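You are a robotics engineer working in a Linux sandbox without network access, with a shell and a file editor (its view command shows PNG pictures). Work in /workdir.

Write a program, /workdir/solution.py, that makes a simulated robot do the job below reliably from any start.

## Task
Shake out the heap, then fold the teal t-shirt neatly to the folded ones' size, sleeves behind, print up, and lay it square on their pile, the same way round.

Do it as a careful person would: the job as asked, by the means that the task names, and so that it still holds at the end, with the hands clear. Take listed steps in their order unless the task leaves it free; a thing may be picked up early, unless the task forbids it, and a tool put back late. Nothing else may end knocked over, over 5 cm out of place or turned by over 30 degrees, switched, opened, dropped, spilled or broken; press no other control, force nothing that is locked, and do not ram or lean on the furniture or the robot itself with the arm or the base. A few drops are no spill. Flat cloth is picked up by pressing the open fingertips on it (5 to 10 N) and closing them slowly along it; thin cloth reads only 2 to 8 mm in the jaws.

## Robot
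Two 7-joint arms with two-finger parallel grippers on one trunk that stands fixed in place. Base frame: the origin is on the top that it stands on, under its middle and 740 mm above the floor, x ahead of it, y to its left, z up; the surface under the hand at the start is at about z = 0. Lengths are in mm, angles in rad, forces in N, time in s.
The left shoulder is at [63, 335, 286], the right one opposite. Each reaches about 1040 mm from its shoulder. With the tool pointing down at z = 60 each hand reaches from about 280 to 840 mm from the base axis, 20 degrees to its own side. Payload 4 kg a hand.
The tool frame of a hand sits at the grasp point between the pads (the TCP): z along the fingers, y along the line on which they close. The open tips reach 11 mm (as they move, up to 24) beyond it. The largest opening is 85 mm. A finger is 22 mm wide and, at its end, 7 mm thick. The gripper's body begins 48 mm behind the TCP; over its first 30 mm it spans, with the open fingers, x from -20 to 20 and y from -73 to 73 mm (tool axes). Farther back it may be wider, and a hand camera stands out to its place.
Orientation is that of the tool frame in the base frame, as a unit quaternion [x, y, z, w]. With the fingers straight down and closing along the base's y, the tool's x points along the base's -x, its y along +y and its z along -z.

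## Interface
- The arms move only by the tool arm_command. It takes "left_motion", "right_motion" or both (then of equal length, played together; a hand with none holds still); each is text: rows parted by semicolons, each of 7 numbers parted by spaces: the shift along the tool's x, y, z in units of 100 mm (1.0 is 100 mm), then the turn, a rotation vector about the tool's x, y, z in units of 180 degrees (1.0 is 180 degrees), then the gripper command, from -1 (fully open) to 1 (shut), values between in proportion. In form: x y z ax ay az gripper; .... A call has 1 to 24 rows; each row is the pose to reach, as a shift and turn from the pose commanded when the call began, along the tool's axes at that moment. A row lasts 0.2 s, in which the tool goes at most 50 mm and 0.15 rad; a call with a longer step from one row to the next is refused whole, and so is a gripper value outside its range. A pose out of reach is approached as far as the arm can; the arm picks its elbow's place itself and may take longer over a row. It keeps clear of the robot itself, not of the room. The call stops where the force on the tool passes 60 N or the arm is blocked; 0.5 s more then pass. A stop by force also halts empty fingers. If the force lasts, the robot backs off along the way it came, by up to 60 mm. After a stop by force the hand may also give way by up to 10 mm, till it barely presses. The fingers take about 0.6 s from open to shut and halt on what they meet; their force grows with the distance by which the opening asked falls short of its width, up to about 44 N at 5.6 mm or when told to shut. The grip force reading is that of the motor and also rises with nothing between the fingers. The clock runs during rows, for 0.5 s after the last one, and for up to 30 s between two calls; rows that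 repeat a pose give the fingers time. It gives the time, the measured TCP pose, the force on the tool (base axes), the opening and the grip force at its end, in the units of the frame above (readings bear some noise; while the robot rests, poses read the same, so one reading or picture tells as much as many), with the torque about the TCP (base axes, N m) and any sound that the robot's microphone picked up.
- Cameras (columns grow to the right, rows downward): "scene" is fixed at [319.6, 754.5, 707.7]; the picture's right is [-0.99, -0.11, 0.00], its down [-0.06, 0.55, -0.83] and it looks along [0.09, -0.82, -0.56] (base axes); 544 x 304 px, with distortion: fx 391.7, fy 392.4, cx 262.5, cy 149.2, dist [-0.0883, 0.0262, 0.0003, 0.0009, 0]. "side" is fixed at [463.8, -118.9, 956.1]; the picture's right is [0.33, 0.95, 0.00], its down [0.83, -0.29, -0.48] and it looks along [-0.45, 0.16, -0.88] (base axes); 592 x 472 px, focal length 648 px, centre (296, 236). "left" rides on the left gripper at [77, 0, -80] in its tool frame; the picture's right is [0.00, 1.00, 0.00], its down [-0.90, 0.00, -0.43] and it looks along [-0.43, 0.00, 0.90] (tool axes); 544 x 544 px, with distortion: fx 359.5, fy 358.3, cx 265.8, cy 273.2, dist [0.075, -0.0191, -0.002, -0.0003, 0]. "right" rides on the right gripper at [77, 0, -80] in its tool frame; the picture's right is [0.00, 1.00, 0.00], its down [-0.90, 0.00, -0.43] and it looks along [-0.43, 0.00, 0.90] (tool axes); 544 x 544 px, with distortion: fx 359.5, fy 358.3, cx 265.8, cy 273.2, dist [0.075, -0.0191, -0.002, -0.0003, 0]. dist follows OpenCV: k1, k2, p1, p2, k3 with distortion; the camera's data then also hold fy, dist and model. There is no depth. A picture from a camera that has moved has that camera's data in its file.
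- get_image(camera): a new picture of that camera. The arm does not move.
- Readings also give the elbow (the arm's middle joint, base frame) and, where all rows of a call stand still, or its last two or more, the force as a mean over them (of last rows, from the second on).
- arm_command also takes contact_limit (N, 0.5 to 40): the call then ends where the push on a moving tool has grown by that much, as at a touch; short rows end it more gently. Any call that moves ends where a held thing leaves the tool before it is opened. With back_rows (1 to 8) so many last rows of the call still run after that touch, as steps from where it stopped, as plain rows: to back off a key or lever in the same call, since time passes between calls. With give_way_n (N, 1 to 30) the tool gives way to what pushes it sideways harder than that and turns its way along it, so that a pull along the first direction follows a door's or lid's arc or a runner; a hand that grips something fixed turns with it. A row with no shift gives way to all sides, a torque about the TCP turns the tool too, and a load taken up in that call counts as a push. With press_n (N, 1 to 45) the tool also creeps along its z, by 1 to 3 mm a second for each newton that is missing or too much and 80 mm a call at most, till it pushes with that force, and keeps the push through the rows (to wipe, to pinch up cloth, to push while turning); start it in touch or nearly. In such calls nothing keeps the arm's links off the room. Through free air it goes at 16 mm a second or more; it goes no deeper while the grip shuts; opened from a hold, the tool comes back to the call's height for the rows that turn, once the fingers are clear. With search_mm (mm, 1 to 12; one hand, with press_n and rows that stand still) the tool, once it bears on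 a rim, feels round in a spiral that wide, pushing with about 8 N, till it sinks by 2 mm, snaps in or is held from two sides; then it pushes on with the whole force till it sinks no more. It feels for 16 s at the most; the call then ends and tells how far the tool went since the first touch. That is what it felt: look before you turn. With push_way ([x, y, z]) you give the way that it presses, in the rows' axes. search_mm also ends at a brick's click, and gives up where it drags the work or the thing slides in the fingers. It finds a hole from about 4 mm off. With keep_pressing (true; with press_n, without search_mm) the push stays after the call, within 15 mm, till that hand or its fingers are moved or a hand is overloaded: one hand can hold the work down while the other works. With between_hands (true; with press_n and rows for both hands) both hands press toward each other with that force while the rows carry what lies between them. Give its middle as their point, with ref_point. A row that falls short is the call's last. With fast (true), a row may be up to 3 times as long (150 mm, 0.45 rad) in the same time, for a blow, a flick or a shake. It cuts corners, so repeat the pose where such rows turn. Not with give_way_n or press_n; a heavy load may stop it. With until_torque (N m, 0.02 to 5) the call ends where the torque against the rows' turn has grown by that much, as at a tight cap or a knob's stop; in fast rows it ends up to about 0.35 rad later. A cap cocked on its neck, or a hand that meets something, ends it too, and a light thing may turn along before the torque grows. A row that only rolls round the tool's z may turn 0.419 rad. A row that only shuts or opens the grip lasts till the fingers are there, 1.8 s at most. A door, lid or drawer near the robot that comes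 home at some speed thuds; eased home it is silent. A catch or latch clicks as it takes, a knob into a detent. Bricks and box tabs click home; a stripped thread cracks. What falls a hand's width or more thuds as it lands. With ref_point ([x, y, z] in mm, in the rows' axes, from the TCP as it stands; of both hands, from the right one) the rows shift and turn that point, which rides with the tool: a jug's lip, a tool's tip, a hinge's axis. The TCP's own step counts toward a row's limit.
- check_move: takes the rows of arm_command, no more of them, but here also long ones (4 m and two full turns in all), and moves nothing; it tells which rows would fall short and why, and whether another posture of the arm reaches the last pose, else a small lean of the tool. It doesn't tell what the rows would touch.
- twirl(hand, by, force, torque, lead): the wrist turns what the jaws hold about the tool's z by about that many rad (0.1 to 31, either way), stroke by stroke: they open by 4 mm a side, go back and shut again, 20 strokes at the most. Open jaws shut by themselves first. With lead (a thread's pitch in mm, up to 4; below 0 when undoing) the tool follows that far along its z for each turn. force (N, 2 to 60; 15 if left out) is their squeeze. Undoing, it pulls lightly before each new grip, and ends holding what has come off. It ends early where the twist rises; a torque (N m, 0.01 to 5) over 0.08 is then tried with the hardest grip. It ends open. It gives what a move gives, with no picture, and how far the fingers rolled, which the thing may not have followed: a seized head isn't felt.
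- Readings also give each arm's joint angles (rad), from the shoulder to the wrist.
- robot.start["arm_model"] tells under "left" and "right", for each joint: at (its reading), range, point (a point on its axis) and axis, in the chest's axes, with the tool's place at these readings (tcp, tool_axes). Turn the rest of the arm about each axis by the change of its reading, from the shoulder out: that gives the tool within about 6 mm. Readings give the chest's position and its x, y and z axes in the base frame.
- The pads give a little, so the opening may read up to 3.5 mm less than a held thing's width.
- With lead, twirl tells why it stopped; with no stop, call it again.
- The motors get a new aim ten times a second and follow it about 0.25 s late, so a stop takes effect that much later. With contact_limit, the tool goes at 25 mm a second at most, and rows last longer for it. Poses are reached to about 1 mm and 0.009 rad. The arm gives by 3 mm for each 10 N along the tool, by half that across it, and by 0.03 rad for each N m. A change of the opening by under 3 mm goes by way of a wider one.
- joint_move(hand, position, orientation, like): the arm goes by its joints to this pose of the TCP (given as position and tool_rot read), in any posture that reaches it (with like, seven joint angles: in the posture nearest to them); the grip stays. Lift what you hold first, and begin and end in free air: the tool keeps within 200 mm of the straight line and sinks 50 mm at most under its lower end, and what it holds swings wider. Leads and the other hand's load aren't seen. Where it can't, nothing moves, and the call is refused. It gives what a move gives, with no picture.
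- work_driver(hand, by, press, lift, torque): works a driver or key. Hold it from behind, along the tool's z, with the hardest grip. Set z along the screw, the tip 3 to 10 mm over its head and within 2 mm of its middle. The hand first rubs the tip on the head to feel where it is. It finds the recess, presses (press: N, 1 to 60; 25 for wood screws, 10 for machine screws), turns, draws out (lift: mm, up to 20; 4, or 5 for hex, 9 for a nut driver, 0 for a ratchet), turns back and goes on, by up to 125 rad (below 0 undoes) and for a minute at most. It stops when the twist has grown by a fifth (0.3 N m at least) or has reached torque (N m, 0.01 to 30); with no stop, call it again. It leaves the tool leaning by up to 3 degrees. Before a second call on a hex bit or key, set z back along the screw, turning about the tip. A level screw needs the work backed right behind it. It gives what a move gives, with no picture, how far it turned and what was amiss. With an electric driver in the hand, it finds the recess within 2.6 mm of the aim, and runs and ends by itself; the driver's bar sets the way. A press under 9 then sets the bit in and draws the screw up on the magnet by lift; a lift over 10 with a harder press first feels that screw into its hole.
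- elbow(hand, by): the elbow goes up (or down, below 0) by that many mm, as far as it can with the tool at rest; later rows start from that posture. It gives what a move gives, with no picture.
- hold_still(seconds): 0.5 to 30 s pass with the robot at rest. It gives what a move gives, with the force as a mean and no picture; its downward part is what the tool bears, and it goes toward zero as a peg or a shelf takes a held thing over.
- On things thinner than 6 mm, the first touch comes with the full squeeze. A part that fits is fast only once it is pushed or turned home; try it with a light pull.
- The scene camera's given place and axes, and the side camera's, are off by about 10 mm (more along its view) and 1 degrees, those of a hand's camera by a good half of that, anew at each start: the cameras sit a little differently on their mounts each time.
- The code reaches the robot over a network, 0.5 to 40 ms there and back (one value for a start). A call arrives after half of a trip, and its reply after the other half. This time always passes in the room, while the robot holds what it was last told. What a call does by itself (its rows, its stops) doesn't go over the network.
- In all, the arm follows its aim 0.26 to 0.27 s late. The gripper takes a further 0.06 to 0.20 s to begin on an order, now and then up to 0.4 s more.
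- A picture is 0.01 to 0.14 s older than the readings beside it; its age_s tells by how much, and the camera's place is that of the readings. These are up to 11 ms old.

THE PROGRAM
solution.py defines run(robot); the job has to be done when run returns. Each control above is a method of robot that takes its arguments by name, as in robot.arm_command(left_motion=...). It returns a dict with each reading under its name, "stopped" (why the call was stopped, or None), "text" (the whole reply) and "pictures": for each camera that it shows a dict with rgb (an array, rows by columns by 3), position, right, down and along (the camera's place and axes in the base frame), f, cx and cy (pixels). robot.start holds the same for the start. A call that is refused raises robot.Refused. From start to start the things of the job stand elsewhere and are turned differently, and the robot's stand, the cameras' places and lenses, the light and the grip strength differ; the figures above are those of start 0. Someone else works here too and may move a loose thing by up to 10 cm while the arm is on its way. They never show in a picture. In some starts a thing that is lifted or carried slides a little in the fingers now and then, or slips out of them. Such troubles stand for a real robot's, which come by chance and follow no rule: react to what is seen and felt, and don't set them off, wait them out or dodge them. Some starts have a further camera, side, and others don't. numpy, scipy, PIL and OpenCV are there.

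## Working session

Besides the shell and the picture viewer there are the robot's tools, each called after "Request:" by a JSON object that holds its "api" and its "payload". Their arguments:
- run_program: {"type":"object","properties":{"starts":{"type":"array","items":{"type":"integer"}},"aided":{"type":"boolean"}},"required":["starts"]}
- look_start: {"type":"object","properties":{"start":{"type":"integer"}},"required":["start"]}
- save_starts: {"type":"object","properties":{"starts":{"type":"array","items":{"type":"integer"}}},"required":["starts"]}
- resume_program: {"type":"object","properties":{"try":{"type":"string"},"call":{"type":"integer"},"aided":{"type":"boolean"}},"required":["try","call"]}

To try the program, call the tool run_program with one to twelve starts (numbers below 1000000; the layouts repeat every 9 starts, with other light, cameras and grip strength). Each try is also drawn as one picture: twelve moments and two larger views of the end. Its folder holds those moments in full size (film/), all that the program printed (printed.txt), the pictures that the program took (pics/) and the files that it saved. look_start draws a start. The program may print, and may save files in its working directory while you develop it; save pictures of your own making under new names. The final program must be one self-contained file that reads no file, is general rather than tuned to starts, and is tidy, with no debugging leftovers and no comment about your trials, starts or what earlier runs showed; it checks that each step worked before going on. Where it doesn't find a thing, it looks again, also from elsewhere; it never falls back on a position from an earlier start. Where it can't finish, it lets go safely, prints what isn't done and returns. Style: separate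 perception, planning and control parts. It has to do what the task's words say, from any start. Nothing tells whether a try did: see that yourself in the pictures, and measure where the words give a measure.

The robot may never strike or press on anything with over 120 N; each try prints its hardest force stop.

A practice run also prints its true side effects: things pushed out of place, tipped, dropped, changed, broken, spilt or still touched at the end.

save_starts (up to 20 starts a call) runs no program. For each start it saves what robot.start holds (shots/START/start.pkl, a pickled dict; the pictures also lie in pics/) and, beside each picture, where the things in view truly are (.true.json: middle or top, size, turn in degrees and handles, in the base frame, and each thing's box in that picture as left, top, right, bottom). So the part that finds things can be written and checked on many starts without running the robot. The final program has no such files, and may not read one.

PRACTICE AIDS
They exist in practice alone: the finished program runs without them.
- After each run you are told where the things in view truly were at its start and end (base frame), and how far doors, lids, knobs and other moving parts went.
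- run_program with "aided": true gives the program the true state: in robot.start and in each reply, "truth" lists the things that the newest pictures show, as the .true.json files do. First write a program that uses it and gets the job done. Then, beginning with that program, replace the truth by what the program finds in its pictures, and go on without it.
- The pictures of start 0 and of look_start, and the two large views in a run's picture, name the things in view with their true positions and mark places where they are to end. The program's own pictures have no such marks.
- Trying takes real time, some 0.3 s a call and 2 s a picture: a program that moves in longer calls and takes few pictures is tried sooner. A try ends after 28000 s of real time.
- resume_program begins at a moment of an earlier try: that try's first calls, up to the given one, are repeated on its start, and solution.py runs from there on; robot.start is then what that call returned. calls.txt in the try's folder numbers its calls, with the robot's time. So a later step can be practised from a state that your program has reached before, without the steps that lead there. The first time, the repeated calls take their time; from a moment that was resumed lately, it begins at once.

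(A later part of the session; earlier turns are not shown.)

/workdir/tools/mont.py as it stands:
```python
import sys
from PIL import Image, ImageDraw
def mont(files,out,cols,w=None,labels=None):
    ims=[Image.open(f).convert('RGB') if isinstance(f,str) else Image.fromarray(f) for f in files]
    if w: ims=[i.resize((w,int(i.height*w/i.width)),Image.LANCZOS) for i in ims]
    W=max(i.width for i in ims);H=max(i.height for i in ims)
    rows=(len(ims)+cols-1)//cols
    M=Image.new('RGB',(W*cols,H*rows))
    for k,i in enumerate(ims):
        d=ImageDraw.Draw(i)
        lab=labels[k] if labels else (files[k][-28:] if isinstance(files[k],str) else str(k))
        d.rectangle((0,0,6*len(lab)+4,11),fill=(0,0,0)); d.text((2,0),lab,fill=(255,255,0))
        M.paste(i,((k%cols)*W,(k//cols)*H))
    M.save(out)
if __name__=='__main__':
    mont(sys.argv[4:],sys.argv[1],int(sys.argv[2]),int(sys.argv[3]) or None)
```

View /workdir/view/a.png

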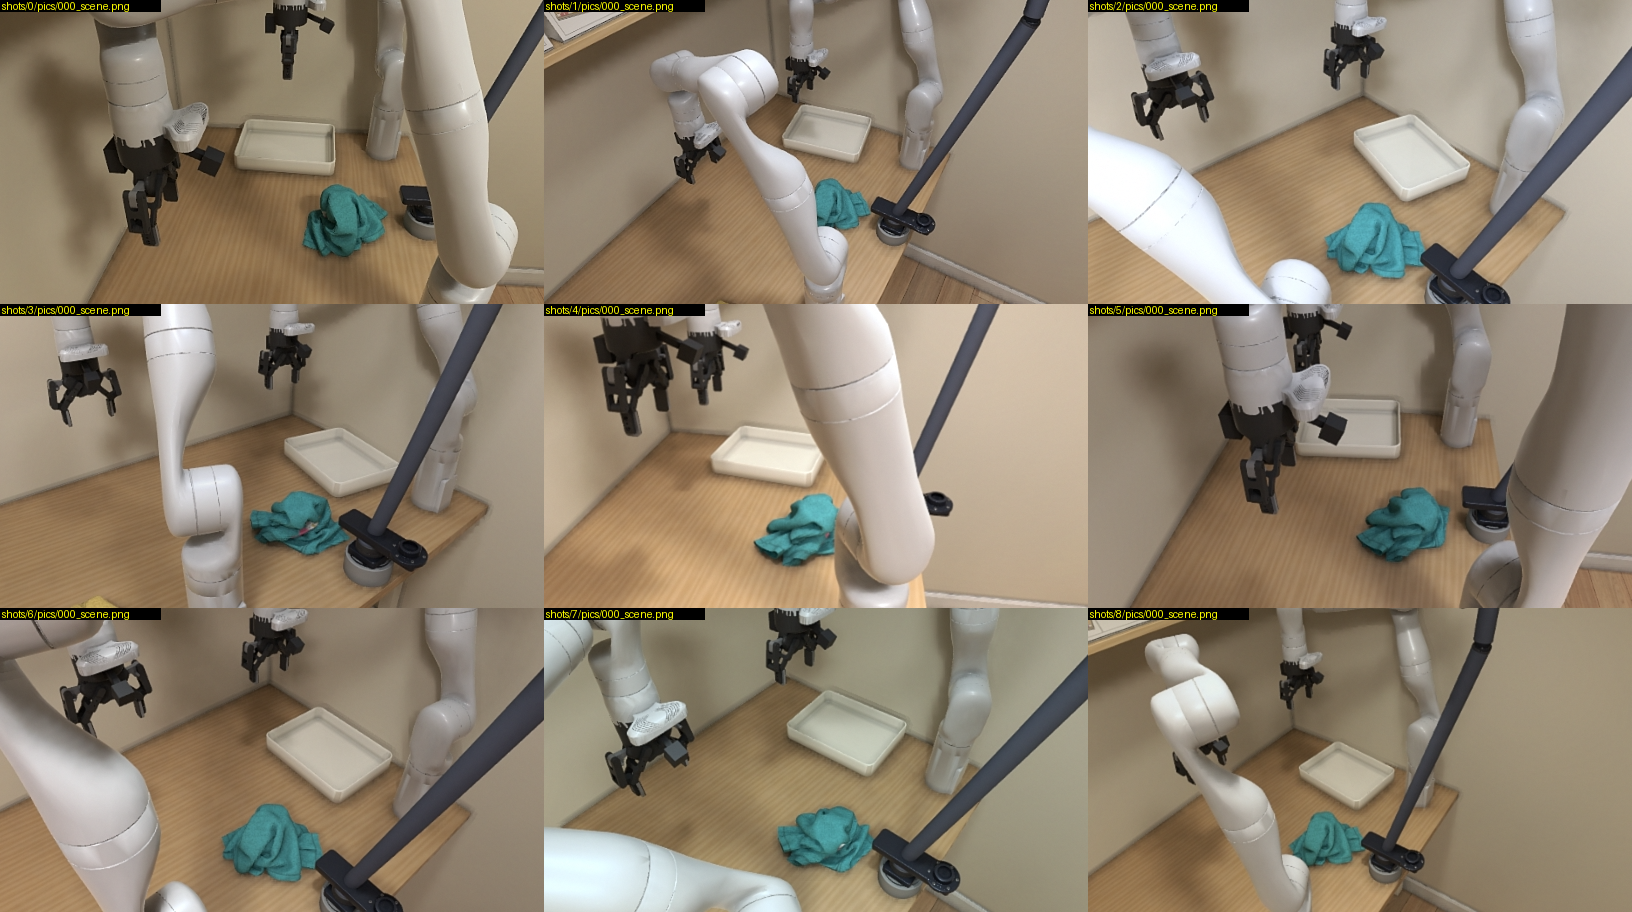

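View /workdir/view/b.png

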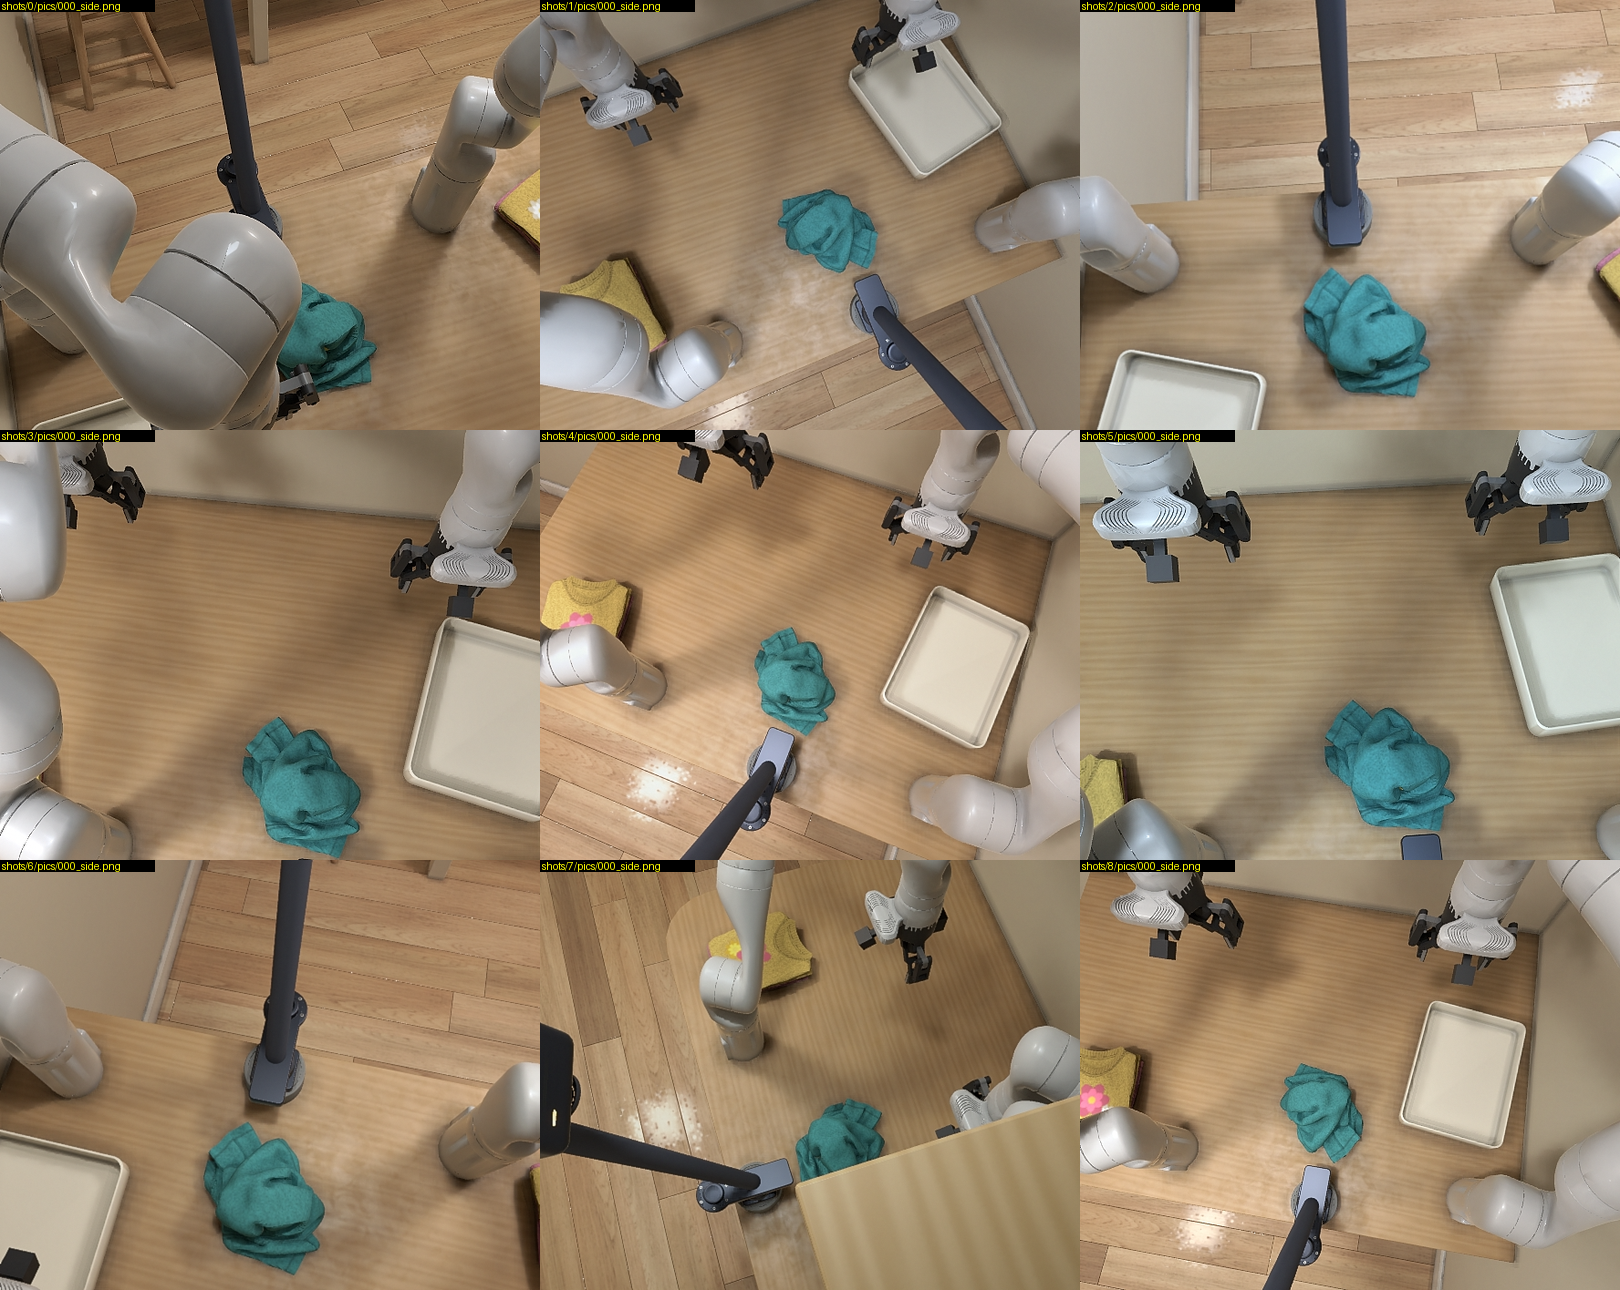

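```bash
cd /workdir; cat > tools/lib0.py <<'E'
import numpy as np, cv2, pickle
from scipy.spatial.transform import Rotation as Rot, Slerp
HANDS=('left','right')
R0=np.diag([-1.,1.,-1.])
def ori(yaw=0,lean=0,side=0):
    """yaw about z; lean>0: fingers point along the yawed +x; side>0: fingers point to yawed +y (degrees)"""
    return (Rot.from_euler('z',yaw,degrees=True)*Rot.from_euler('x',side,degrees=True)*Rot.from_euler('y',-lean,degrees=True)).as_matrix()@R0
def gcmd(w): return float(np.clip(1-2*w/85,-1,1))
class Bot:
    def __init__(s,robot):
        s.r=robot; s.last=robot.start
        s.g={h:(1.0 if robot.start[h+'_gripper_width']<12 and robot.start[h+'_grip_force']>5 else gcmd(robot.start[h+'_gripper_width'])) for h in HANDS}
    def pos(s,h): return np.array(s.last[h+'_position'],float)
    def rot(s,h): return Rot.from_quat(s.last[h+'_tool_rot']).as_matrix()
    def rows(s,h,seq):
        p0,Q=s.pos(h),s.rot(h); out=[]
        for p,R,g in seq:
            d=Q.T@(np.array(p)-p0)/100; a=Rot.from_matrix(Q.T@R).as_rotvec()/np.pi
            out.append(' '.join('%.5f'%v for v in [*d,*a,g]))
        return '; '.join(out)
    def play(s,seqs,**kw):
        n=len(next(iter(seqs.values())))
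        for i in range(0,n,24):
            a={h+'_motion':s.rows(h,q[i:i+24]) for h,q in seqs.items()}
            s.last=s.r.arm_command(**a,**kw)
            for h,q in seqs.items(): s.g[h]=q[i:i+24][-1][2]
            if s.last['stopped']:
                print('STOP',s.last['stopped']); break
        return s.last
    def path(s,ways,step=45,turn=0.135):
        """ways: {hand:[(p,R,g)...]} equal counts; None keeps"""
        cur={h:(s.pos(h),s.rot(h),s.g[h]) for h in ways}; seqs={h:[] for h in ways}
        for k in range(len(next(iter(ways.values())))):
            tg={};n=1
            for h in ways:
                w=list(ways[h][k])+[None]*3
                p=cur[h][0] if w[0] is None else np.array(w[0],float); R=cur[h][1] if w[1] is None else w[1]; g=cur[h][2] if w[2] is None else w[2]
                tg[h]=(p,R,g)
                n=max(n,int(np.ceil(np.linalg.norm(p-cur[h][0])/step)),int(np.ceil(Rot.from_matrix(cur[h][1].T@R).magnitude()/turn)))
            for h in ways:
                v=Rot.from_matrix(cur[h][1].T@tg[h][1]).as_rotvec()
                for i in range(1,n+1):
                    t=i/n; seqs[h].append((cur[h][0]+(tg[h][0]-cur[h][0])*t,cur[h][1]@Rot.from_rotvec(v*t).as_matrix(),tg[h][2]))
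            cur=tg
        return seqs
    def go(s,step=45,turn=0.135,kw={},**ways):
        ways={h:(w if isinstance(w,list) else [w]) for h,w in ways.items()}
        return s.play(s.path(ways,step,turn),**kw)
    def check(s,h,p,R):
        return s.r.check_move(**{h+'_motion':s.rows(h,[(p,R,s.g[h])])})
    def pic(s,c):
        r=s.r.get_image(camera=c); return r['pictures'][c]
    def show(s,tag=''):
        l=s.last
        print(tag,'t',l['clock'],*[(h,l[h+'_position'],'w',l[h+'_gripper_width'],'F',l[h+'_wrist_force'],'q',l[h+'_joint angles'],'el',l[h+'_elbow']) for h in HANDS],sep=' ')
E
cat > exp1.py <<'E'
def run(robot):
    b=Bot(robot)
    r=b.go(left=((330,250,420),ori(0,-25)),right=((330,-200,420),ori(0,-25)))
    print(r['text']); print(r.keys(), r['pictures'].keys())
    b.pic('left'); b.pic('right')
    r=b.go(left=((330,520,380),ori(0,-25)),right=((300,-150,420),ori(0,45)))
    b.show(); b.pic('left'); b.pic('right')
    r=b.go(left=((380,500,420),ori(0,50)),right=((330,-100,420),ori(60,60)))
    b.show(); b.pic('left'); b.pic('right')
    r=b.go(left=((380,400,350),ori(0,0)),right=((330,-100,350),ori(0,0)))
    b.show()
    for h,p,R in [('left',(180,530,50),ori(0)),('left',(80,530,50),ori(0)),('left',(280,530,50),ori(90)),('right',(280,450,50),ori(0)),('right',(280,450,50),ori(90,40)),('right',(150,0,10),ori(0))]:
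        print(h,p,b.check(h,p,R)['text'])
E
cat tools/lib0.py exp1.py > solution.py
```

```text
(no output)
```

Request:
{"api": "run_program", "payload": {"starts": [0], "aided": true}}

```text
start 0: the program ran to its end; ended at 7 s after 16 calls; force stops 0; side effects: none; picture: runs/002_start0/film.png
truly, at the start (base frame, mm): teal t-shirt middle [204.0, 22.0, 32.0], its own corners (two of the hem, then the upper outer ends) [[200.0, 101.0, 1.0], [209.0, 29.0, 1.0], [106.0, -27.0, 1.0], [281.0, 77.0, 1.0]], the middle of its top edge [182.0, -62.0, 5.0], 20% lying open; shirt basket middle [361.0, -305.0, 25.0], turned 178.0 degrees
truly, at the end (base frame, mm): teal t-shirt middle [204.0, 22.0, 32.0], its own corners (two of the hem, then the upper outer ends) [[200.0, 101.0, 1.0], [209.0, 29.0, 1.0], [106.0, -27.0, 1.0], [281.0, 77.0, 1.0]], the middle of its top edge [182.0, -62.0, 5.0], 20% lying open; shirt basket middle [361.0, -305.0, 25.0], turned 178.0 degrees; folded yellow t-shirt middle [174.0, 534.0, 31.0], turned -70.0 degrees; folded pink t-shirt middle [172.0, 540.0, 10.0], turned -73.0 degrees
0.0, 0.0, 1.0]]
stops so far: 1
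stopped in row 5 (left hand): the arm was blocked; the commanded pose is now the measured one
dict_keys(['stopped', 'text', 'clock', 'left_position', 'left_tool_rot', 'left_wrist_force', 'left_torque', 'left_gripper_width', 'left_grip_force', 'left_joint angles', 'left_elbow', 'right_position', 'right_tool_rot', 'right_wrist_force', 'right_torque', 'right_gripper_width', 'right_grip_force', 'right_joint angles', 'right_elbow', "left joints allow a turn about the tool's z of", "right joints allow a turn about the tool's z of", 'the left wrist leant on something, up to 15 N', 'chest position', 'chest axes', 'stops so far', 'stopped in row 5 (left hand)', 'truth', 'pictures']) dict_keys([])
 t 3.6 ('left', [329.6, 520.1, 380.7], 'w', 85.3, 'F', [0.6, -0.3, -0.5], 'q', [0.209, 0.419, 1.038, 1.363, -0.044, 1.859, -2.307], 'el', [233.7, 299.6, 669.4]) ('right', [299.6, -149.8, 420.8], 'w', 85.2, 'F', [0.2, 0.2, -0.7], 'q', [0.162, -0.504, -0.667, 2.014, 0.305, 1.004, 2.197], 'el', [-144.5, -368.1, 650.8])
STOP stopped in row 3 (right hand): the arm was blocked (upper arm on something outside); the commanded pose is now the measured one
 t 5.4 ('left', [332.9, 518.2, 382.5], 'w', 85.3, 'F', [-0.3, -0.1, -0.4], 'q', [0.239, 0.363, 1.049, 1.391, -0.061, 1.813, -2.332], 'el', [213.9, 303.7, 677.4]) ('right', [304.0, -147.7, 420.4], 'w', 85.2, 'F', [-0.1, -0.5, 0.4], 'q', [0.131, -0.543, -0.632, 2.047, 0.239, 0.927, 2.327], 'el', [-158.2, -364.0, 643.8])
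 t 7.3 ('left', [380.2, 398.7, 350.8], 'w', 85.3, 'F', [-0.3, -0.3, 0.6], 'q', [0.7, 0.03, 0.962, 1.7, -0.03, 1.428, -2.873], 'el', [79.0, 327.1, 705.9]) ('right', [330.0, -100.2, 350.1], 'w', 85.2, 'F', [-0.4, 0.2, 0.8], 'q', [0.147, 0.147, -0.642, 1.593, 0.086, 1.431, 2.344], 'el', [118.6, -329.9, 707.0])
left (180, 530, 50) every row is in reach
left (80, 530, 50) left hand would fall short: row 1 (row 1: joint 4 at its end (1 is at the shoulder); short by 96.0 mm and 0.0 rad; no clear posture reaches the last pose from here; it does with the tool turned by [-0.262, 0.0, 0.0] rad about the base axes)
left (280, 530, 50) every row is in reach
right (280, 450, 50) right hand would fall short: row 1 (row 1: joint 4 at its end (1 is at the shoulder); short by 102.0 mm and 0.0 rad; no clear posture reaches the last pose from here; it does with the tool turned by [0.524, 0.0, 0.0] rad about the base axes)
right (280, 450, 50) every row is in reach
right (150, 0, 10) every row is in reach
```

```bash
cd /workdir; ls runs/002_start0 runs/002_start0/*/; head -30 runs/002_start0/printed.txt; cat runs/002_start0/calls.txt | cut -c1-200; python3 tools/mont.py view/a.png 3 0 runs/002_start0/pics/00[1-9]*.png runs/002_start0/pics/01*.png
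```

```text
runs/002_start0:
calls.txt
film
film.png
pics
printed.txt
solution.py

runs/002_start0/film/:
00_0s.png
01_0s.png
02_0s.png
03_5s.png
04_5s.png
05_5s.png
06_5s.png
07_5s.png
08_5s.png
09_7s.png
10_7s.png
11_7s.png

runs/002_start0/pics/:
000_left.json
000_left.png
000_right.json
000_right.png
000_scene.json
000_scene.png
000_side.json
000_side.png
002_left.json
002_left.png
003_right.json
003_right.png
005_left.json
005_left.png
006_right.json
006_right.png
009_left.json
009_left.png
010_right.json
010_right.png
STOP stopped in row 5 (left hand): the arm was blocked; the commanded pose is now the measured one
clock: 1.4
left_position: [421.2, 297.9, 369.5]
left_tool_rot: [0.0, 0.994, -0.001, -0.107]
left_wrist_force: [-0.5, -0.2, -0.6]
left_torque: [-0.03, 0.0, 0.0]
left_gripper_width: 85.3
left_grip_force: 0.0
left_joint angles: [0.742, 0.363, 1.005, 1.381, -0.257, 1.768, -2.901]
left_elbow: [181.6, 231.9, 675.8]
right_position: [342.7, -161.7, 390.7]
right_tool_rot: [-0.001, 0.994, 0.002, -0.111]
right_wrist_force: [-0.5, -0.8, -0.5]
right_torque: [0.0, -0.03, 0.01]
right_gripper_width: 85.2
right_grip_force: 0.0
right_joint angles: [0.148, 0.199, -0.372, 1.407, -0.042, 1.74, 2.62]
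right_elbow: [142.6, -322.5, 700.8]
left joints allow a turn about the tool's z of: [6.283, -0.698]
right joints allow a turn about the tool's z of: [5.76, -0.524]
the left wrist leant on something, up to 15 N
chest position: [-0.2, 0.1, 285.6]
chest axes: [[1.0, 0.0, 0.0], [0.0, 1.0, 0.0], [0.0, 0.0, 1.0]]
stops so far: 1
stopped in row 5 (left hand): the arm was blocked; the commanded pose is now the measured one
dict_keys(['stopped', 'text', 'clock', 'left_position', 'left_tool_rot', 'left_wrist_force', 'left_torque', 'left_gripper_width', 'left_grip_force', 'left_joint angles', 'left_elbow', 'right_position', 'right_tool_rot', 'right_wrist_force', 'right_torque', 'right_gripper_width', 'right_grip_force', 'right_joint angles', 'right_elbow', "left joints allow a turn about the tool's z of", "right joints allow a turn about the tool's z of", 'the left wrist leant on something, up to 15 N', 'chest position', 'chest axes', 'stops so far', 'stopped in row 5 (left hand)', 'truth', 'pictures']) dict_keys([])
 t 3.6 ('left', [329.6, 520.1, 380.7], 'w', 85.3, 'F', [0.6, -0.3, -0.5], 'q', [0.209, 0.419, 1.038, 1.363, -0.044, 1.859, -2.307], 'el', [233.7, 299.6, 669.4]) ('right', [299.6, -149.8, 420.8], 'w', 85.2, 'F', [0.2, 0.2, -0.7], 'q', [0.162, -0.504, -0.667, 2.014, 0.305, 1.004, 2.197], 'el', [-144.5, -368.1, 650.8])
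STOP stopped in row 3 (right hand): the arm was blocked (upper arm on something outside); the commanded pose is now the measured one
 t 5.4 ('left', [332.9, 518.2, 382.5], 'w', 85.3, 'F', [-0.3, -0.1, -0.4], 'q', [0.239, 0.363, 1.049, 1.391, -0.061, 1.813, -2.332], 'el', [213.9, 303.7, 677.4]) ('right', [304.0, -147.7, 420.4], 'w', 85.2, 'F', [-0.1, -0.5, 0.4], 'q', [0.131, -0.543, -0.632, 2.047, 0.239, 0.927, 2.327], 'el', [-158.2, -364.0, 643.8])
 t 7.3 ('left', [380.2, 398.7, 350.8], 'w', 85.3, 'F', [-0.3, -0.3, 0.6], 'q', [0.7, 0.03, 0.962, 1.7, -0.03, 1.428, -2.873], 'el', [79.0, 327.1, 705.9]) ('right', [330.0, -100.2, 350.1], 'w', 85.2, 'F', [-0.4, 0.2, 0.8], 'q', [0.147, 0.147, -0.642, 1.593, 0.086, 1.431, 2.344], 'el', [118.6, -329.9, 707.0])
1 1.4 s arm_command
2 1.5 s get_image
3 1.5 s get_image
4 3.6 s arm_command
5 3.6 s get_image
6 3.7 s get_image
7 5.4 s arm_command
8 5.4 s get_image
9 5.4 s get_image
10 7.3 s arm_command
11 7.3 s check_move
12 7.3 s check_move
13 7.3 s check_move
14 7.4 s check_move
15 7.4 s check_move
16 7.4 s check_move
```

View /workdir/runs/002_start0/film.png

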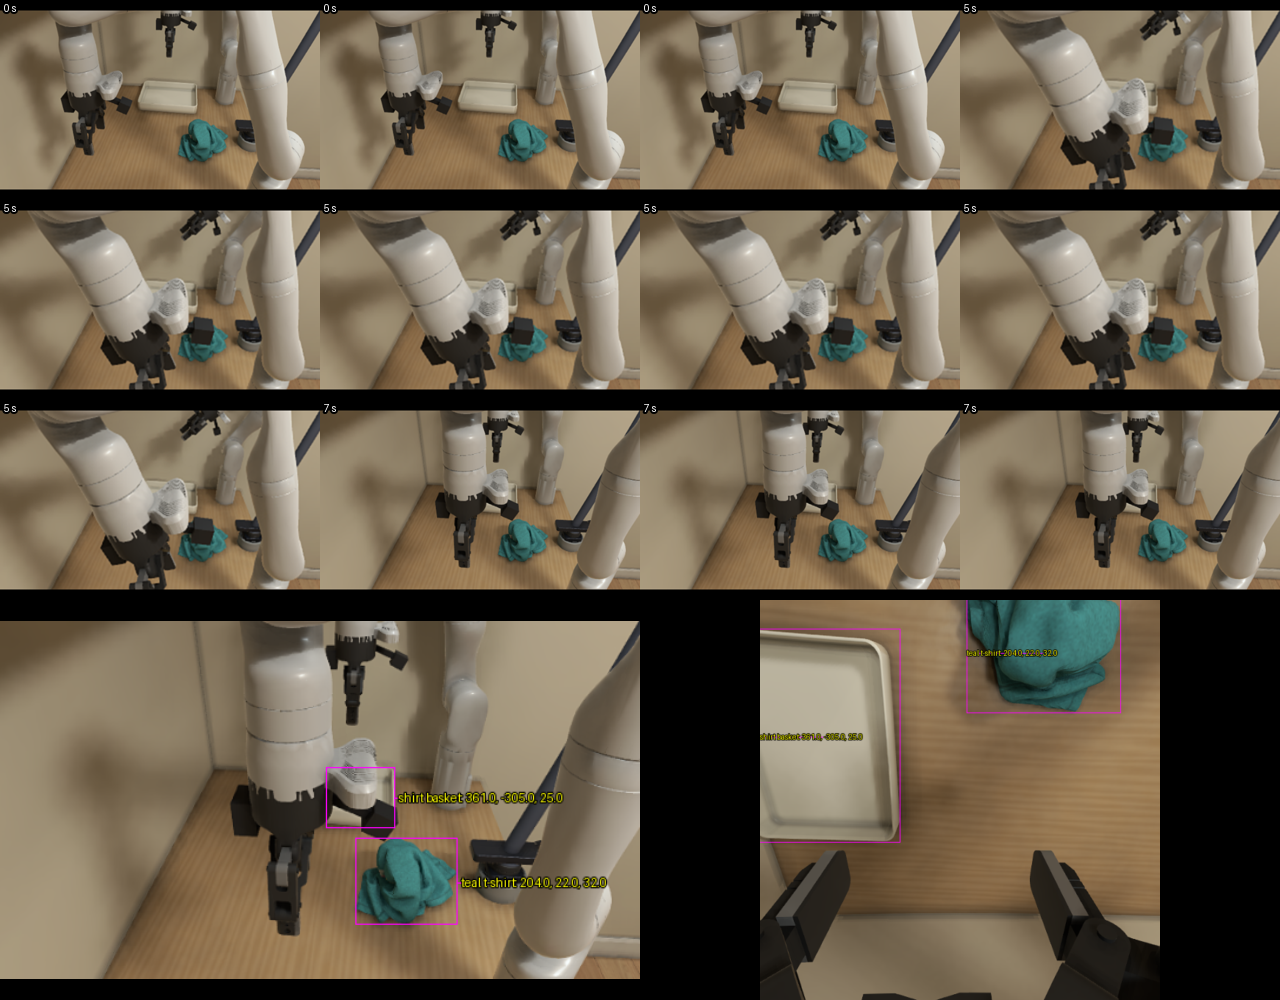

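```bash
cd /workdir; python3 tools/mont.py view/a.png 3 0 runs/002_start0/pics/00[1-9]*.png runs/002_start0/pics/01*.png; cat runs/002_start0/pics/006_right.json
```

```text
{"position": [188.2, -150.9, 423.1], "right": [-0.0033, 1.0, -0.0004], "down": [0.3375, 0.0014, 0.9413], "along": [0.9413, 0.003, -0.3375], "f": 359.5, "cx": 265.8, "cy": 273.2, "fy": 358.3, "dist": [0.075, -0.0191, -0.002, -0.0003, 0], "model": "radial", "age_s": 0.104}
```

View /workdir/view/a.png

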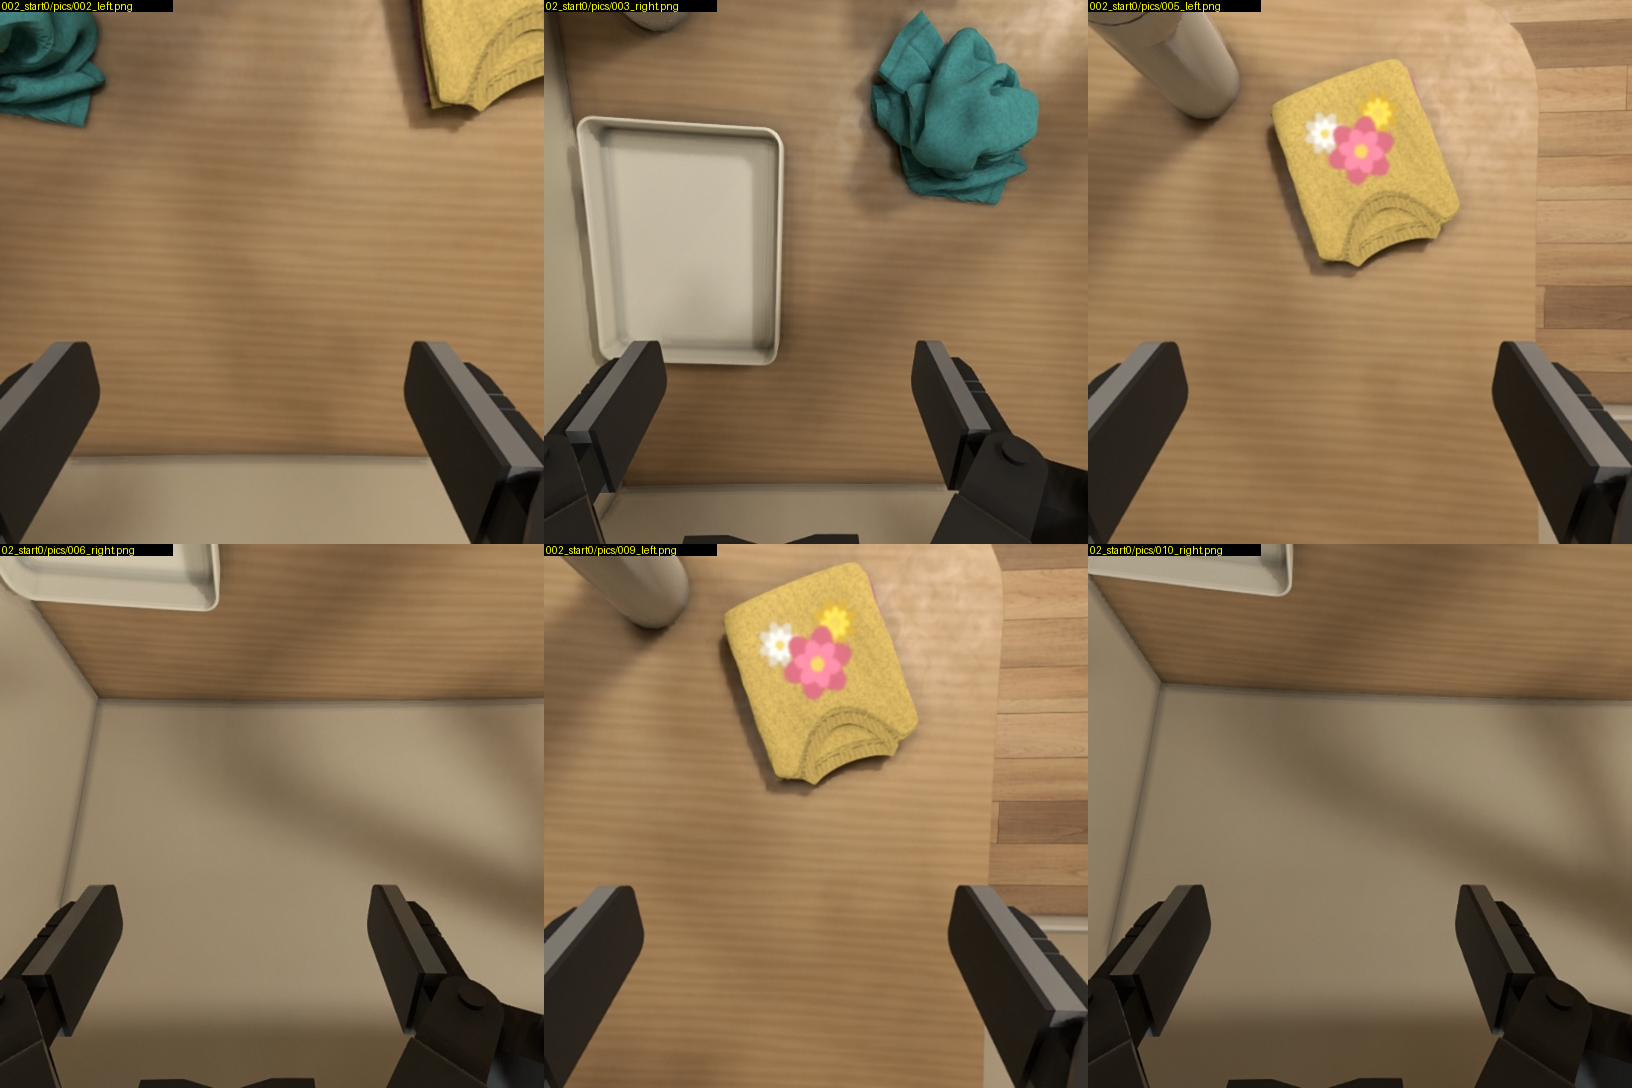

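```bash
cd /workdir; cat > tools/cam.py <<'E'
import numpy as np, cv2, json
from PIL import Image
def load(png):
    d=json.load(open(png[:-4]+'.json')); d['rgb']=np.array(Image.open(png).convert('RGB'))
    for k in ('position','right','down','along'): d[k]=np.array(d[k],float)
    return d
def proj(c,P):
    P=np.asarray(P,float); d=P-c['position']
    z=d@c['along']; x=d@c['right']/z; y=d@c['down']/z
    k=list(c.get('dist',[0]*5)); r2=x*x+y*y; f=1+k[0]*r2+k[1]*r2**2+k[4]*r2**3
    xd=x*f+2*k[2]*x*y+k[3]*(r2+2*x*x); yd=y*f+k[2]*(r2+2*y*y)+2*k[3]*x*y
    uv=np.stack([c['f']*xd+c['cx'],c.get('fy',c['f'])*yd+c['cy']],-1)
    uv[(z<1)|(r2>2)]=-1e4
    return uv
def ray(c,uv):
    K=np.array([[c['f'],0,c['cx']],[0,c.get('fy',c['f']),c['cy']],[0,0,1]])
    n=cv2.undistortPoints(np.array(uv,float).reshape(-1,1,2),K,np.array(c.get('dist',[0]*5),float)).reshape(-1,2)
    return n[:,:1]*c['right']+n[:,1:]*c['down']+c['along']
def plane(c,uv,z=0,ax=2):
    r=ray(c,uv); return c['position']+r*((z-c['position'][ax])/r[:,ax])[:,None]
def ortho(c,x0=-100,x1=800,y0=-550,y1=850,z=0,res=2,grid=100):
    xs=np.arange(x1,x0,-res); ys=np.arange(y1,y0,-res)
    X,Y=np.meshgrid(xs,ys,indexing='ij'); uv=proj(c,np.stack([X,Y,np.full_like(X,z,dtype=float)],-1).reshape(-1,3)).reshape(*X.shape,2).astype(np.float32)
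    o=cv2.remap(c['rgb'],uv[...,0],uv[...,1],cv2.INTER_LINEAR)
    if grid:
        for x in range(-1000,1000,grid):
            r=int((x1-x)/res); 
            if 0<=r<o.shape[0]: o[r,::4]=(255,255,255); cv2.putText(o,str(x),(2,r-2),0,.35,(0,255,0))
        for y in range(-1000,1000,grid):
            q=int((y1-y)/res)
            if 0<=q<o.shape[1]: o[::4,q]=(255,255,255); cv2.putText(o,str(y),(q+2,o.shape[0]-4),0,.35,(0,255,0))
    return o
E
cat > /tmp/a.py <<'E'
import sys; sys.path.insert(0,'tools')
from cam import *; from mont import mont
ims=[ortho(load(f'shots/{i}/pics/000_{c}.png'),res=2.6) for i,c in [(0,'scene'),(1,'side'),(3,'side'),(4,'side'),(5,'side'),(7,'side'),(8,'side'),(2,'scene'),(6,'scene')]]
mont(ims,'view/a.png',3)
E
python3 /tmp/a.py
```

```text
(no output)
```

View /workdir/view/a.png

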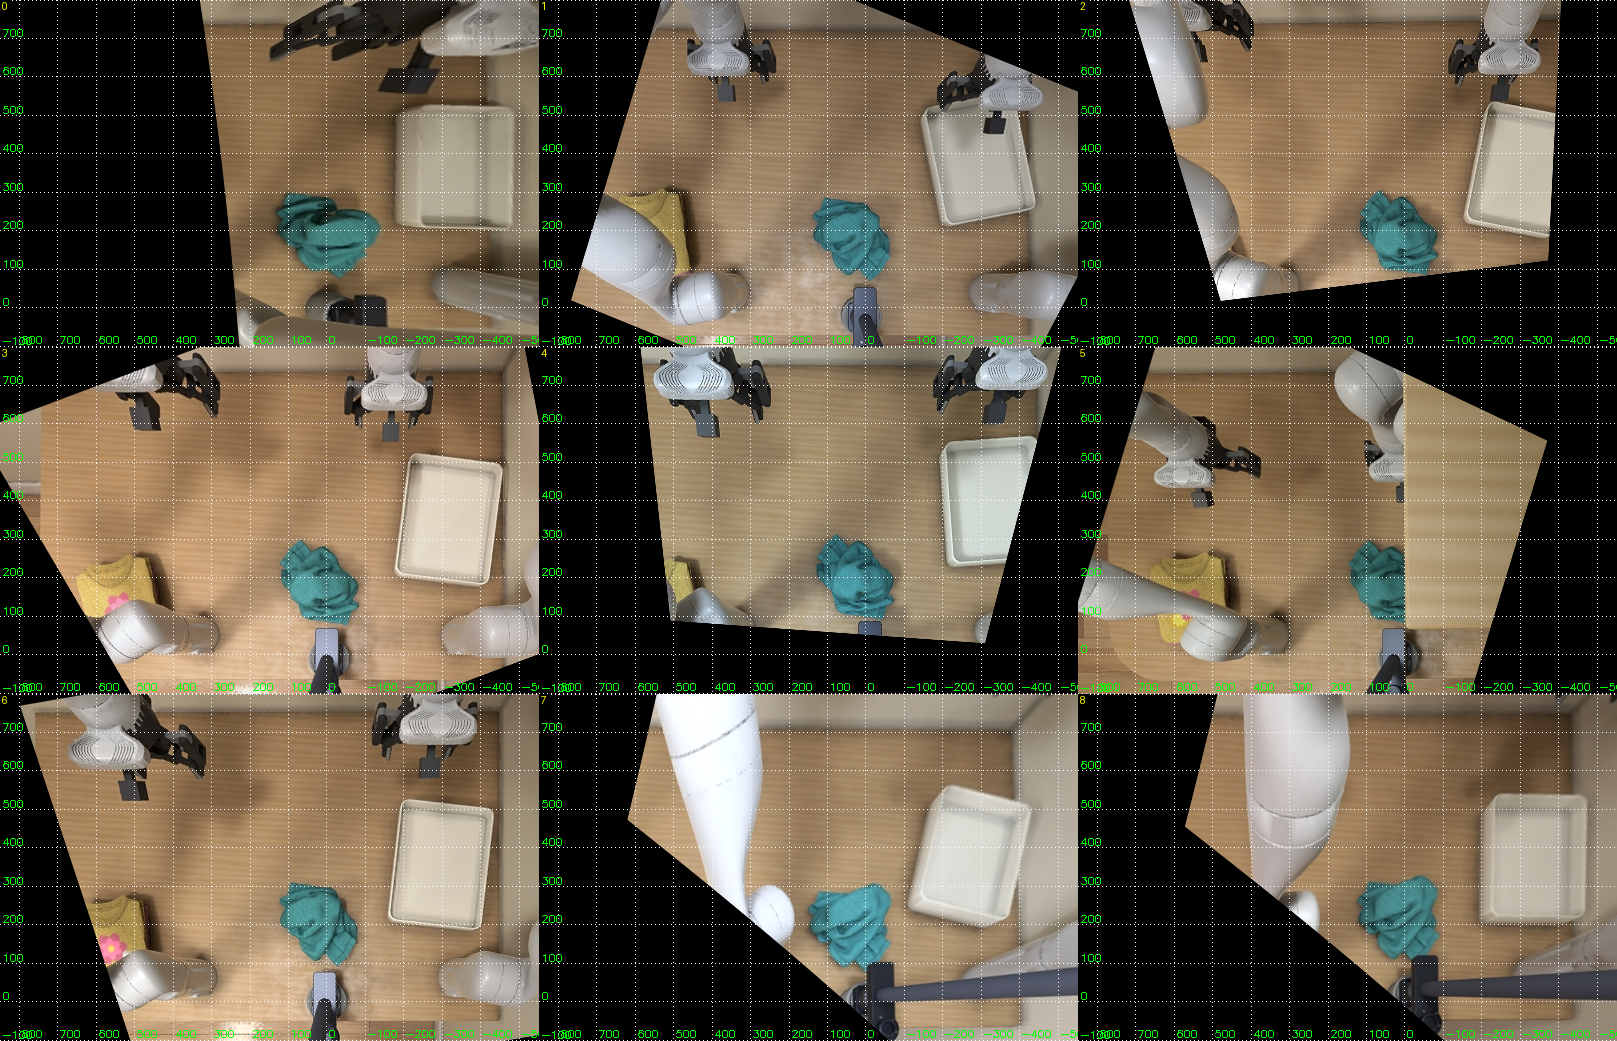

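```bash
cd /workdir; cat > exp1.py <<'E'
import time
def run(robot):
    b=Bot(robot)
    b.go(left=((420,420,200),ori(0,0)),right=((204,22,200),ori(0,0)))
    b.show(); b.pic('right')
    r=b.go(right=((204,22,70),None),step=25); b.show()
    r=b.go(right=[(None,None,0),(None,None,1),(None,None,1),(None,None,1)]); b.show(); print(r['right_grip_force'])
    r=b.go(right=((330,60,350),ori(20,15))); b.show(); b.pic('scene')
    r=b.go(right=((380,60,550),ori(30,55))); b.show(); b.pic('scene'); b.pic('side'); print(r['truth'])
    r=b.go(left=((420,480,250),ori(-60,40))); b.show(); b.pic('left'); 
    r=b.go(left=((420,440,300),ori(-80,65))); b.show(); r=b.pic('left'); 
    print(b.last['text'])
E
cat tools/lib0.py exp1.py > solution.py
```

```text
(no output)
```

Request:
{"api": "run_program", "payload": {"starts": [0], "aided": true}}

```text
start 0: the program ran to its end; ended at 25 s after 13 calls; force stops 0; side effects: shirt is still touched; picture: runs/003_start0/film.png
truly, at the start (base frame, mm): teal t-shirt middle [204.0, 22.0, 32.0], its own corners (two of the hem, then the upper outer ends) [[200.0, 101.0, 1.0], [209.0, 29.0, 1.0], [106.0, -27.0, 1.0], [281.0, 77.0, 1.0]], the middle of its top edge [182.0, -62.0, 5.0], 20% lying open; shirt basket middle [361.0, -305.0, 25.0], turned 178.0 degrees
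truly, at the end (base frame, mm): teal t-shirt middle [410.0, 90.0, 471.0], its own corners (two of the hem, then the upper outer ends) [[411.0, 118.0, 390.0], [420.0, 93.0, 462.0], [441.0, 48.0, 374.0], [395.0, 159.0, 334.0]], the middle of its top edge [465.0, 107.0, 404.0], 12% lying open; folded yellow t-shirt middle [174.0, 534.0, 31.0], turned -70.0 degrees; folded pink t-shirt middle [172.0, 540.0, 10.0], turned -73.0 degrees
[329.3, 60.4, 349.1], 'w', 7.6, 'F', [0.5, -0.4, -0.9], 'q', [0.644, 0.297, -0.597, 1.461, 0.38, 1.278, 2.199], 'el', [159.1, -262.1, 690.7])
 t 19.7 ('left', [421.1, 419.9, 199.6], 'w', 85.3, 'F', [0.1, 0.3, -0.4], 'q', [0.497, 0.382, 0.997, 1.932, -0.375, 1.026, -2.477], 'el', [206.8, 259.9, 674.2]) ('right', [380.2, 58.3, 549.9], 'w', 7.1, 'F', [0.5, 0.0, -0.4], 'q', [0.562, -0.079, -0.562, 1.564, 0.597, 0.888, 2.325], 'el', [32.7, -356.7, 703.2])
[{'name': 'teal t-shirt', 'centre': [411.0, 91.0, 471.0], 'corners': [[346.0, 125.0, 396.0], [365.0, 28.0, 404.0], [486.0, 53.0, 457.0], [483.0, 155.0, 383.0]], 'top_z': 594.0, 'own_corners': [[410.0, 123.0, 391.0], [419.0, 95.0, 462.0], [439.0, 51.0, 372.0], [406.0, 166.0, 334.0]], 'lies_open': 0.12, 'neck': [467.0, 108.0, 404.0]}, {'name': 'folded yellow t-shirt', 'centre': [174.0, 534.0, 31.0], 'size': [189.0, 229.0, 21.0], 'yaw': -70.0, 'tilt': 0, 'foot_top_z': [21.0, 42.0]}, {'name': 'folded pink t-shirt', 'centre': [172.0, 540.0, 10.0], 'size': [189.0, 229.0, 21.0], 'yaw': -73.0, 'tilt': 0, 'foot_top_z': [-2.0, 22.0]}]
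 t 23.0 ('left', [418.6, 479.3, 250.2], 'w', 85.3, 'F', [-0.1, -0.1, -0.4], 'q', [-0.56, 0.407, 0.459, 1.836, -0.792, 1.414, -0.752], 'el', [201.8, 423.4, 673.0]) ('right', [380.1, 58.4, 549.9], 'w', 7.1, 'F', [0.6, -0.1, 0.4], 'q', [0.562, -0.079, -0.562, 1.566, 0.599, 0.887, 2.323], 'el', [32.6, -356.3, 705.7])
 t 24.5 ('left', [420.7, 441.5, 300.2], 'w', 85.3, 'F', [1.2, 0.1, -1.2], 'q', [-0.707, 0.644, 0.297, 1.602, -0.846, 1.894, -0.55], 'el', [250.0, 497.0, 620.7]) ('right', [380.2, 58.4, 550.6], 'w', 7.1, 'F', [-0.5, -0.1, 0.5], 'q', [0.564, -0.08, -0.562, 1.564, 0.597, 0.887, 2.323], 'el', [32.6, -356.3, 705.7])
clock: 24.5
left_position: [420.7, 441.5, 300.2]
left_tool_rot: [0.543, 0.646, -0.347, 0.409]
left_wrist_force: [1.2, 0.1, -1.2]
left_torque: [-0.03, 0.01, 0.02]
left_gripper_width: 85.3
left_grip_force: 0.1
left_joint angles: [-0.707, 0.644, 0.297, 1.602, -0.846, 1.894, -0.55]
left_elbow: [250.0, 497.0, 620.7]
right_position: [380.2, 58.4, 550.6]
right_tool_rot: [-0.229, 0.857, 0.121, 0.445]
right_wrist_force: [-0.5, -0.1, 0.5]
right_torque: [-0.05, 0.05, -0.02]
right_gripper_width: 7.1
right_grip_force: 21.4
right_joint angles: [0.564, -0.08, -0.562, 1.564, 0.597, 0.887, 2.323]
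right_elbow: [32.6, -356.3, 705.7]
left joints allow a turn about the tool's z of: [5.76, -2.618]
chest position: [-0.2, 0.1, 285.6]
chest axes: [[1.0, 0.0, 0.0], [0.0, 1.0, 0.0], [0.0, 0.0, 1.0]]
```

```bash
cd /workdir; R=$(ls -d runs/* | tail -1); cut -c1-420 $R/printed.txt | head -12; python3 tools/mont.py view/a.png 3 0 $(ls $R/pics/*.png | grep -v 000_)
```

```text
 t 2.5 ('left', [421.3, 419.9, 199.7], 'w', 85.3, 'F', [0.0, 0.6, 0.1], 'q', [0.497, 0.382, 0.997, 1.932, -0.375, 1.026, -2.477], 'el', [206.8, 259.9, 674.2]) ('right', [204.5, 21.5, 200.3], 'w', 85.2, 'F', [0.3, -0.4, -0.7], 'q', [0.744, 0.349, -0.567, 1.869, 0.223, 0.984, 1.733], 'el', [165.1, -240.8, 682.4])
 t 4.3 ('left', [421.1, 419.9, 199.7], 'w', 85.3, 'F', [-0.8, 0.6, -0.6], 'q', [0.497, 0.382, 0.997, 1.932, -0.375, 1.026, -2.477], 'el', [206.8, 259.9, 674.2]) ('right', [203.6, 21.8, 69.8], 'w', 85.2, 'F', [0.1, 0.8, 0.8], 'q', [0.866, 0.588, -0.436, 2.04, 0.428, 0.6, 1.545], 'el', [215.7, -156.1, 635.8])
 t 15.2 ('left', [421.1, 419.9, 199.6], 'w', 85.3, 'F', [-0.5, 0.0, 0.1], 'q', [0.497, 0.382, 0.997, 1.932, -0.375, 1.026, -2.477], 'el', [206.8, 259.9, 674.2]) ('right', [204.2, 21.7, 70.4], 'w', 8.2, 'F', [0.3, 0.3, 0.5], 'q', [0.864, 0.588, -0.438, 2.04, 0.428, 0.604, 1.548], 'el', [213.7, -158.6, 636.3])
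23.7
 t 17.9 ('left', [421.1, 419.9, 199.6], 'w', 85.3, 'F', [-0.9, -0.6, 0.4], 'q', [0.497, 0.382, 0.997, 1.932, -0.375, 1.026, -2.477], 'el', [206.8, 259.9, 674.2]) ('right', [329.3, 60.4, 349.1], 'w', 7.6, 'F', [0.5, -0.4, -0.9], 'q', [0.644, 0.297, -0.597, 1.461, 0.38, 1.278, 2.199], 'el', [159.1, -262.1, 690.7])
 t 19.7 ('left', [421.1, 419.9, 199.6], 'w', 85.3, 'F', [0.1, 0.3, -0.4], 'q', [0.497, 0.382, 0.997, 1.932, -0.375, 1.026, -2.477], 'el', [206.8, 259.9, 674.2]) ('right', [380.2, 58.3, 549.9], 'w', 7.1, 'F', [0.5, 0.0, -0.4], 'q', [0.562, -0.079, -0.562, 1.564, 0.597, 0.888, 2.325], 'el', [32.7, -356.7, 703.2])
[{'name': 'teal t-shirt', 'centre': [411.0, 91.0, 471.0], 'corners': [[346.0, 125.0, 396.0], [365.0, 28.0, 404.0], [486.0, 53.0, 457.0], [483.0, 155.0, 383.0]], 'top_z': 594.0, 'own_corners': [[410.0, 123.0, 391.0], [419.0, 95.0, 462.0], [439.0, 51.0, 372.0], [406.0, 166.0, 334.0]], 'lies_open': 0.12, 'neck': [467.0, 108.0, 404.0]}, {'name': 'folded yellow t-shirt', 'centre': [174.0, 534.0, 31.0], 'size': [189.0, 229
 t 23.0 ('left', [418.6, 479.3, 250.2], 'w', 85.3, 'F', [-0.1, -0.1, -0.4], 'q', [-0.56, 0.407, 0.459, 1.836, -0.792, 1.414, -0.752], 'el', [201.8, 423.4, 673.0]) ('right', [380.1, 58.4, 549.9], 'w', 7.1, 'F', [0.6, -0.1, 0.4], 'q', [0.562, -0.079, -0.562, 1.566, 0.599, 0.887, 2.323], 'el', [32.6, -356.3, 705.7])
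 t 24.5 ('left', [420.7, 441.5, 300.2], 'w', 85.3, 'F', [1.2, 0.1, -1.2], 'q', [-0.707, 0.644, 0.297, 1.602, -0.846, 1.894, -0.55], 'el', [250.0, 497.0, 620.7]) ('right', [380.2, 58.4, 550.6], 'w', 7.1, 'F', [-0.5, -0.1, 0.5], 'q', [0.564, -0.08, -0.562, 1.564, 0.597, 0.887, 2.323], 'el', [32.6, -356.3, 705.7])
clock: 24.5
left_position: [420.7, 441.5, 300.2]
left_tool_rot: [0.543, 0.646, -0.347, 0.409]
```

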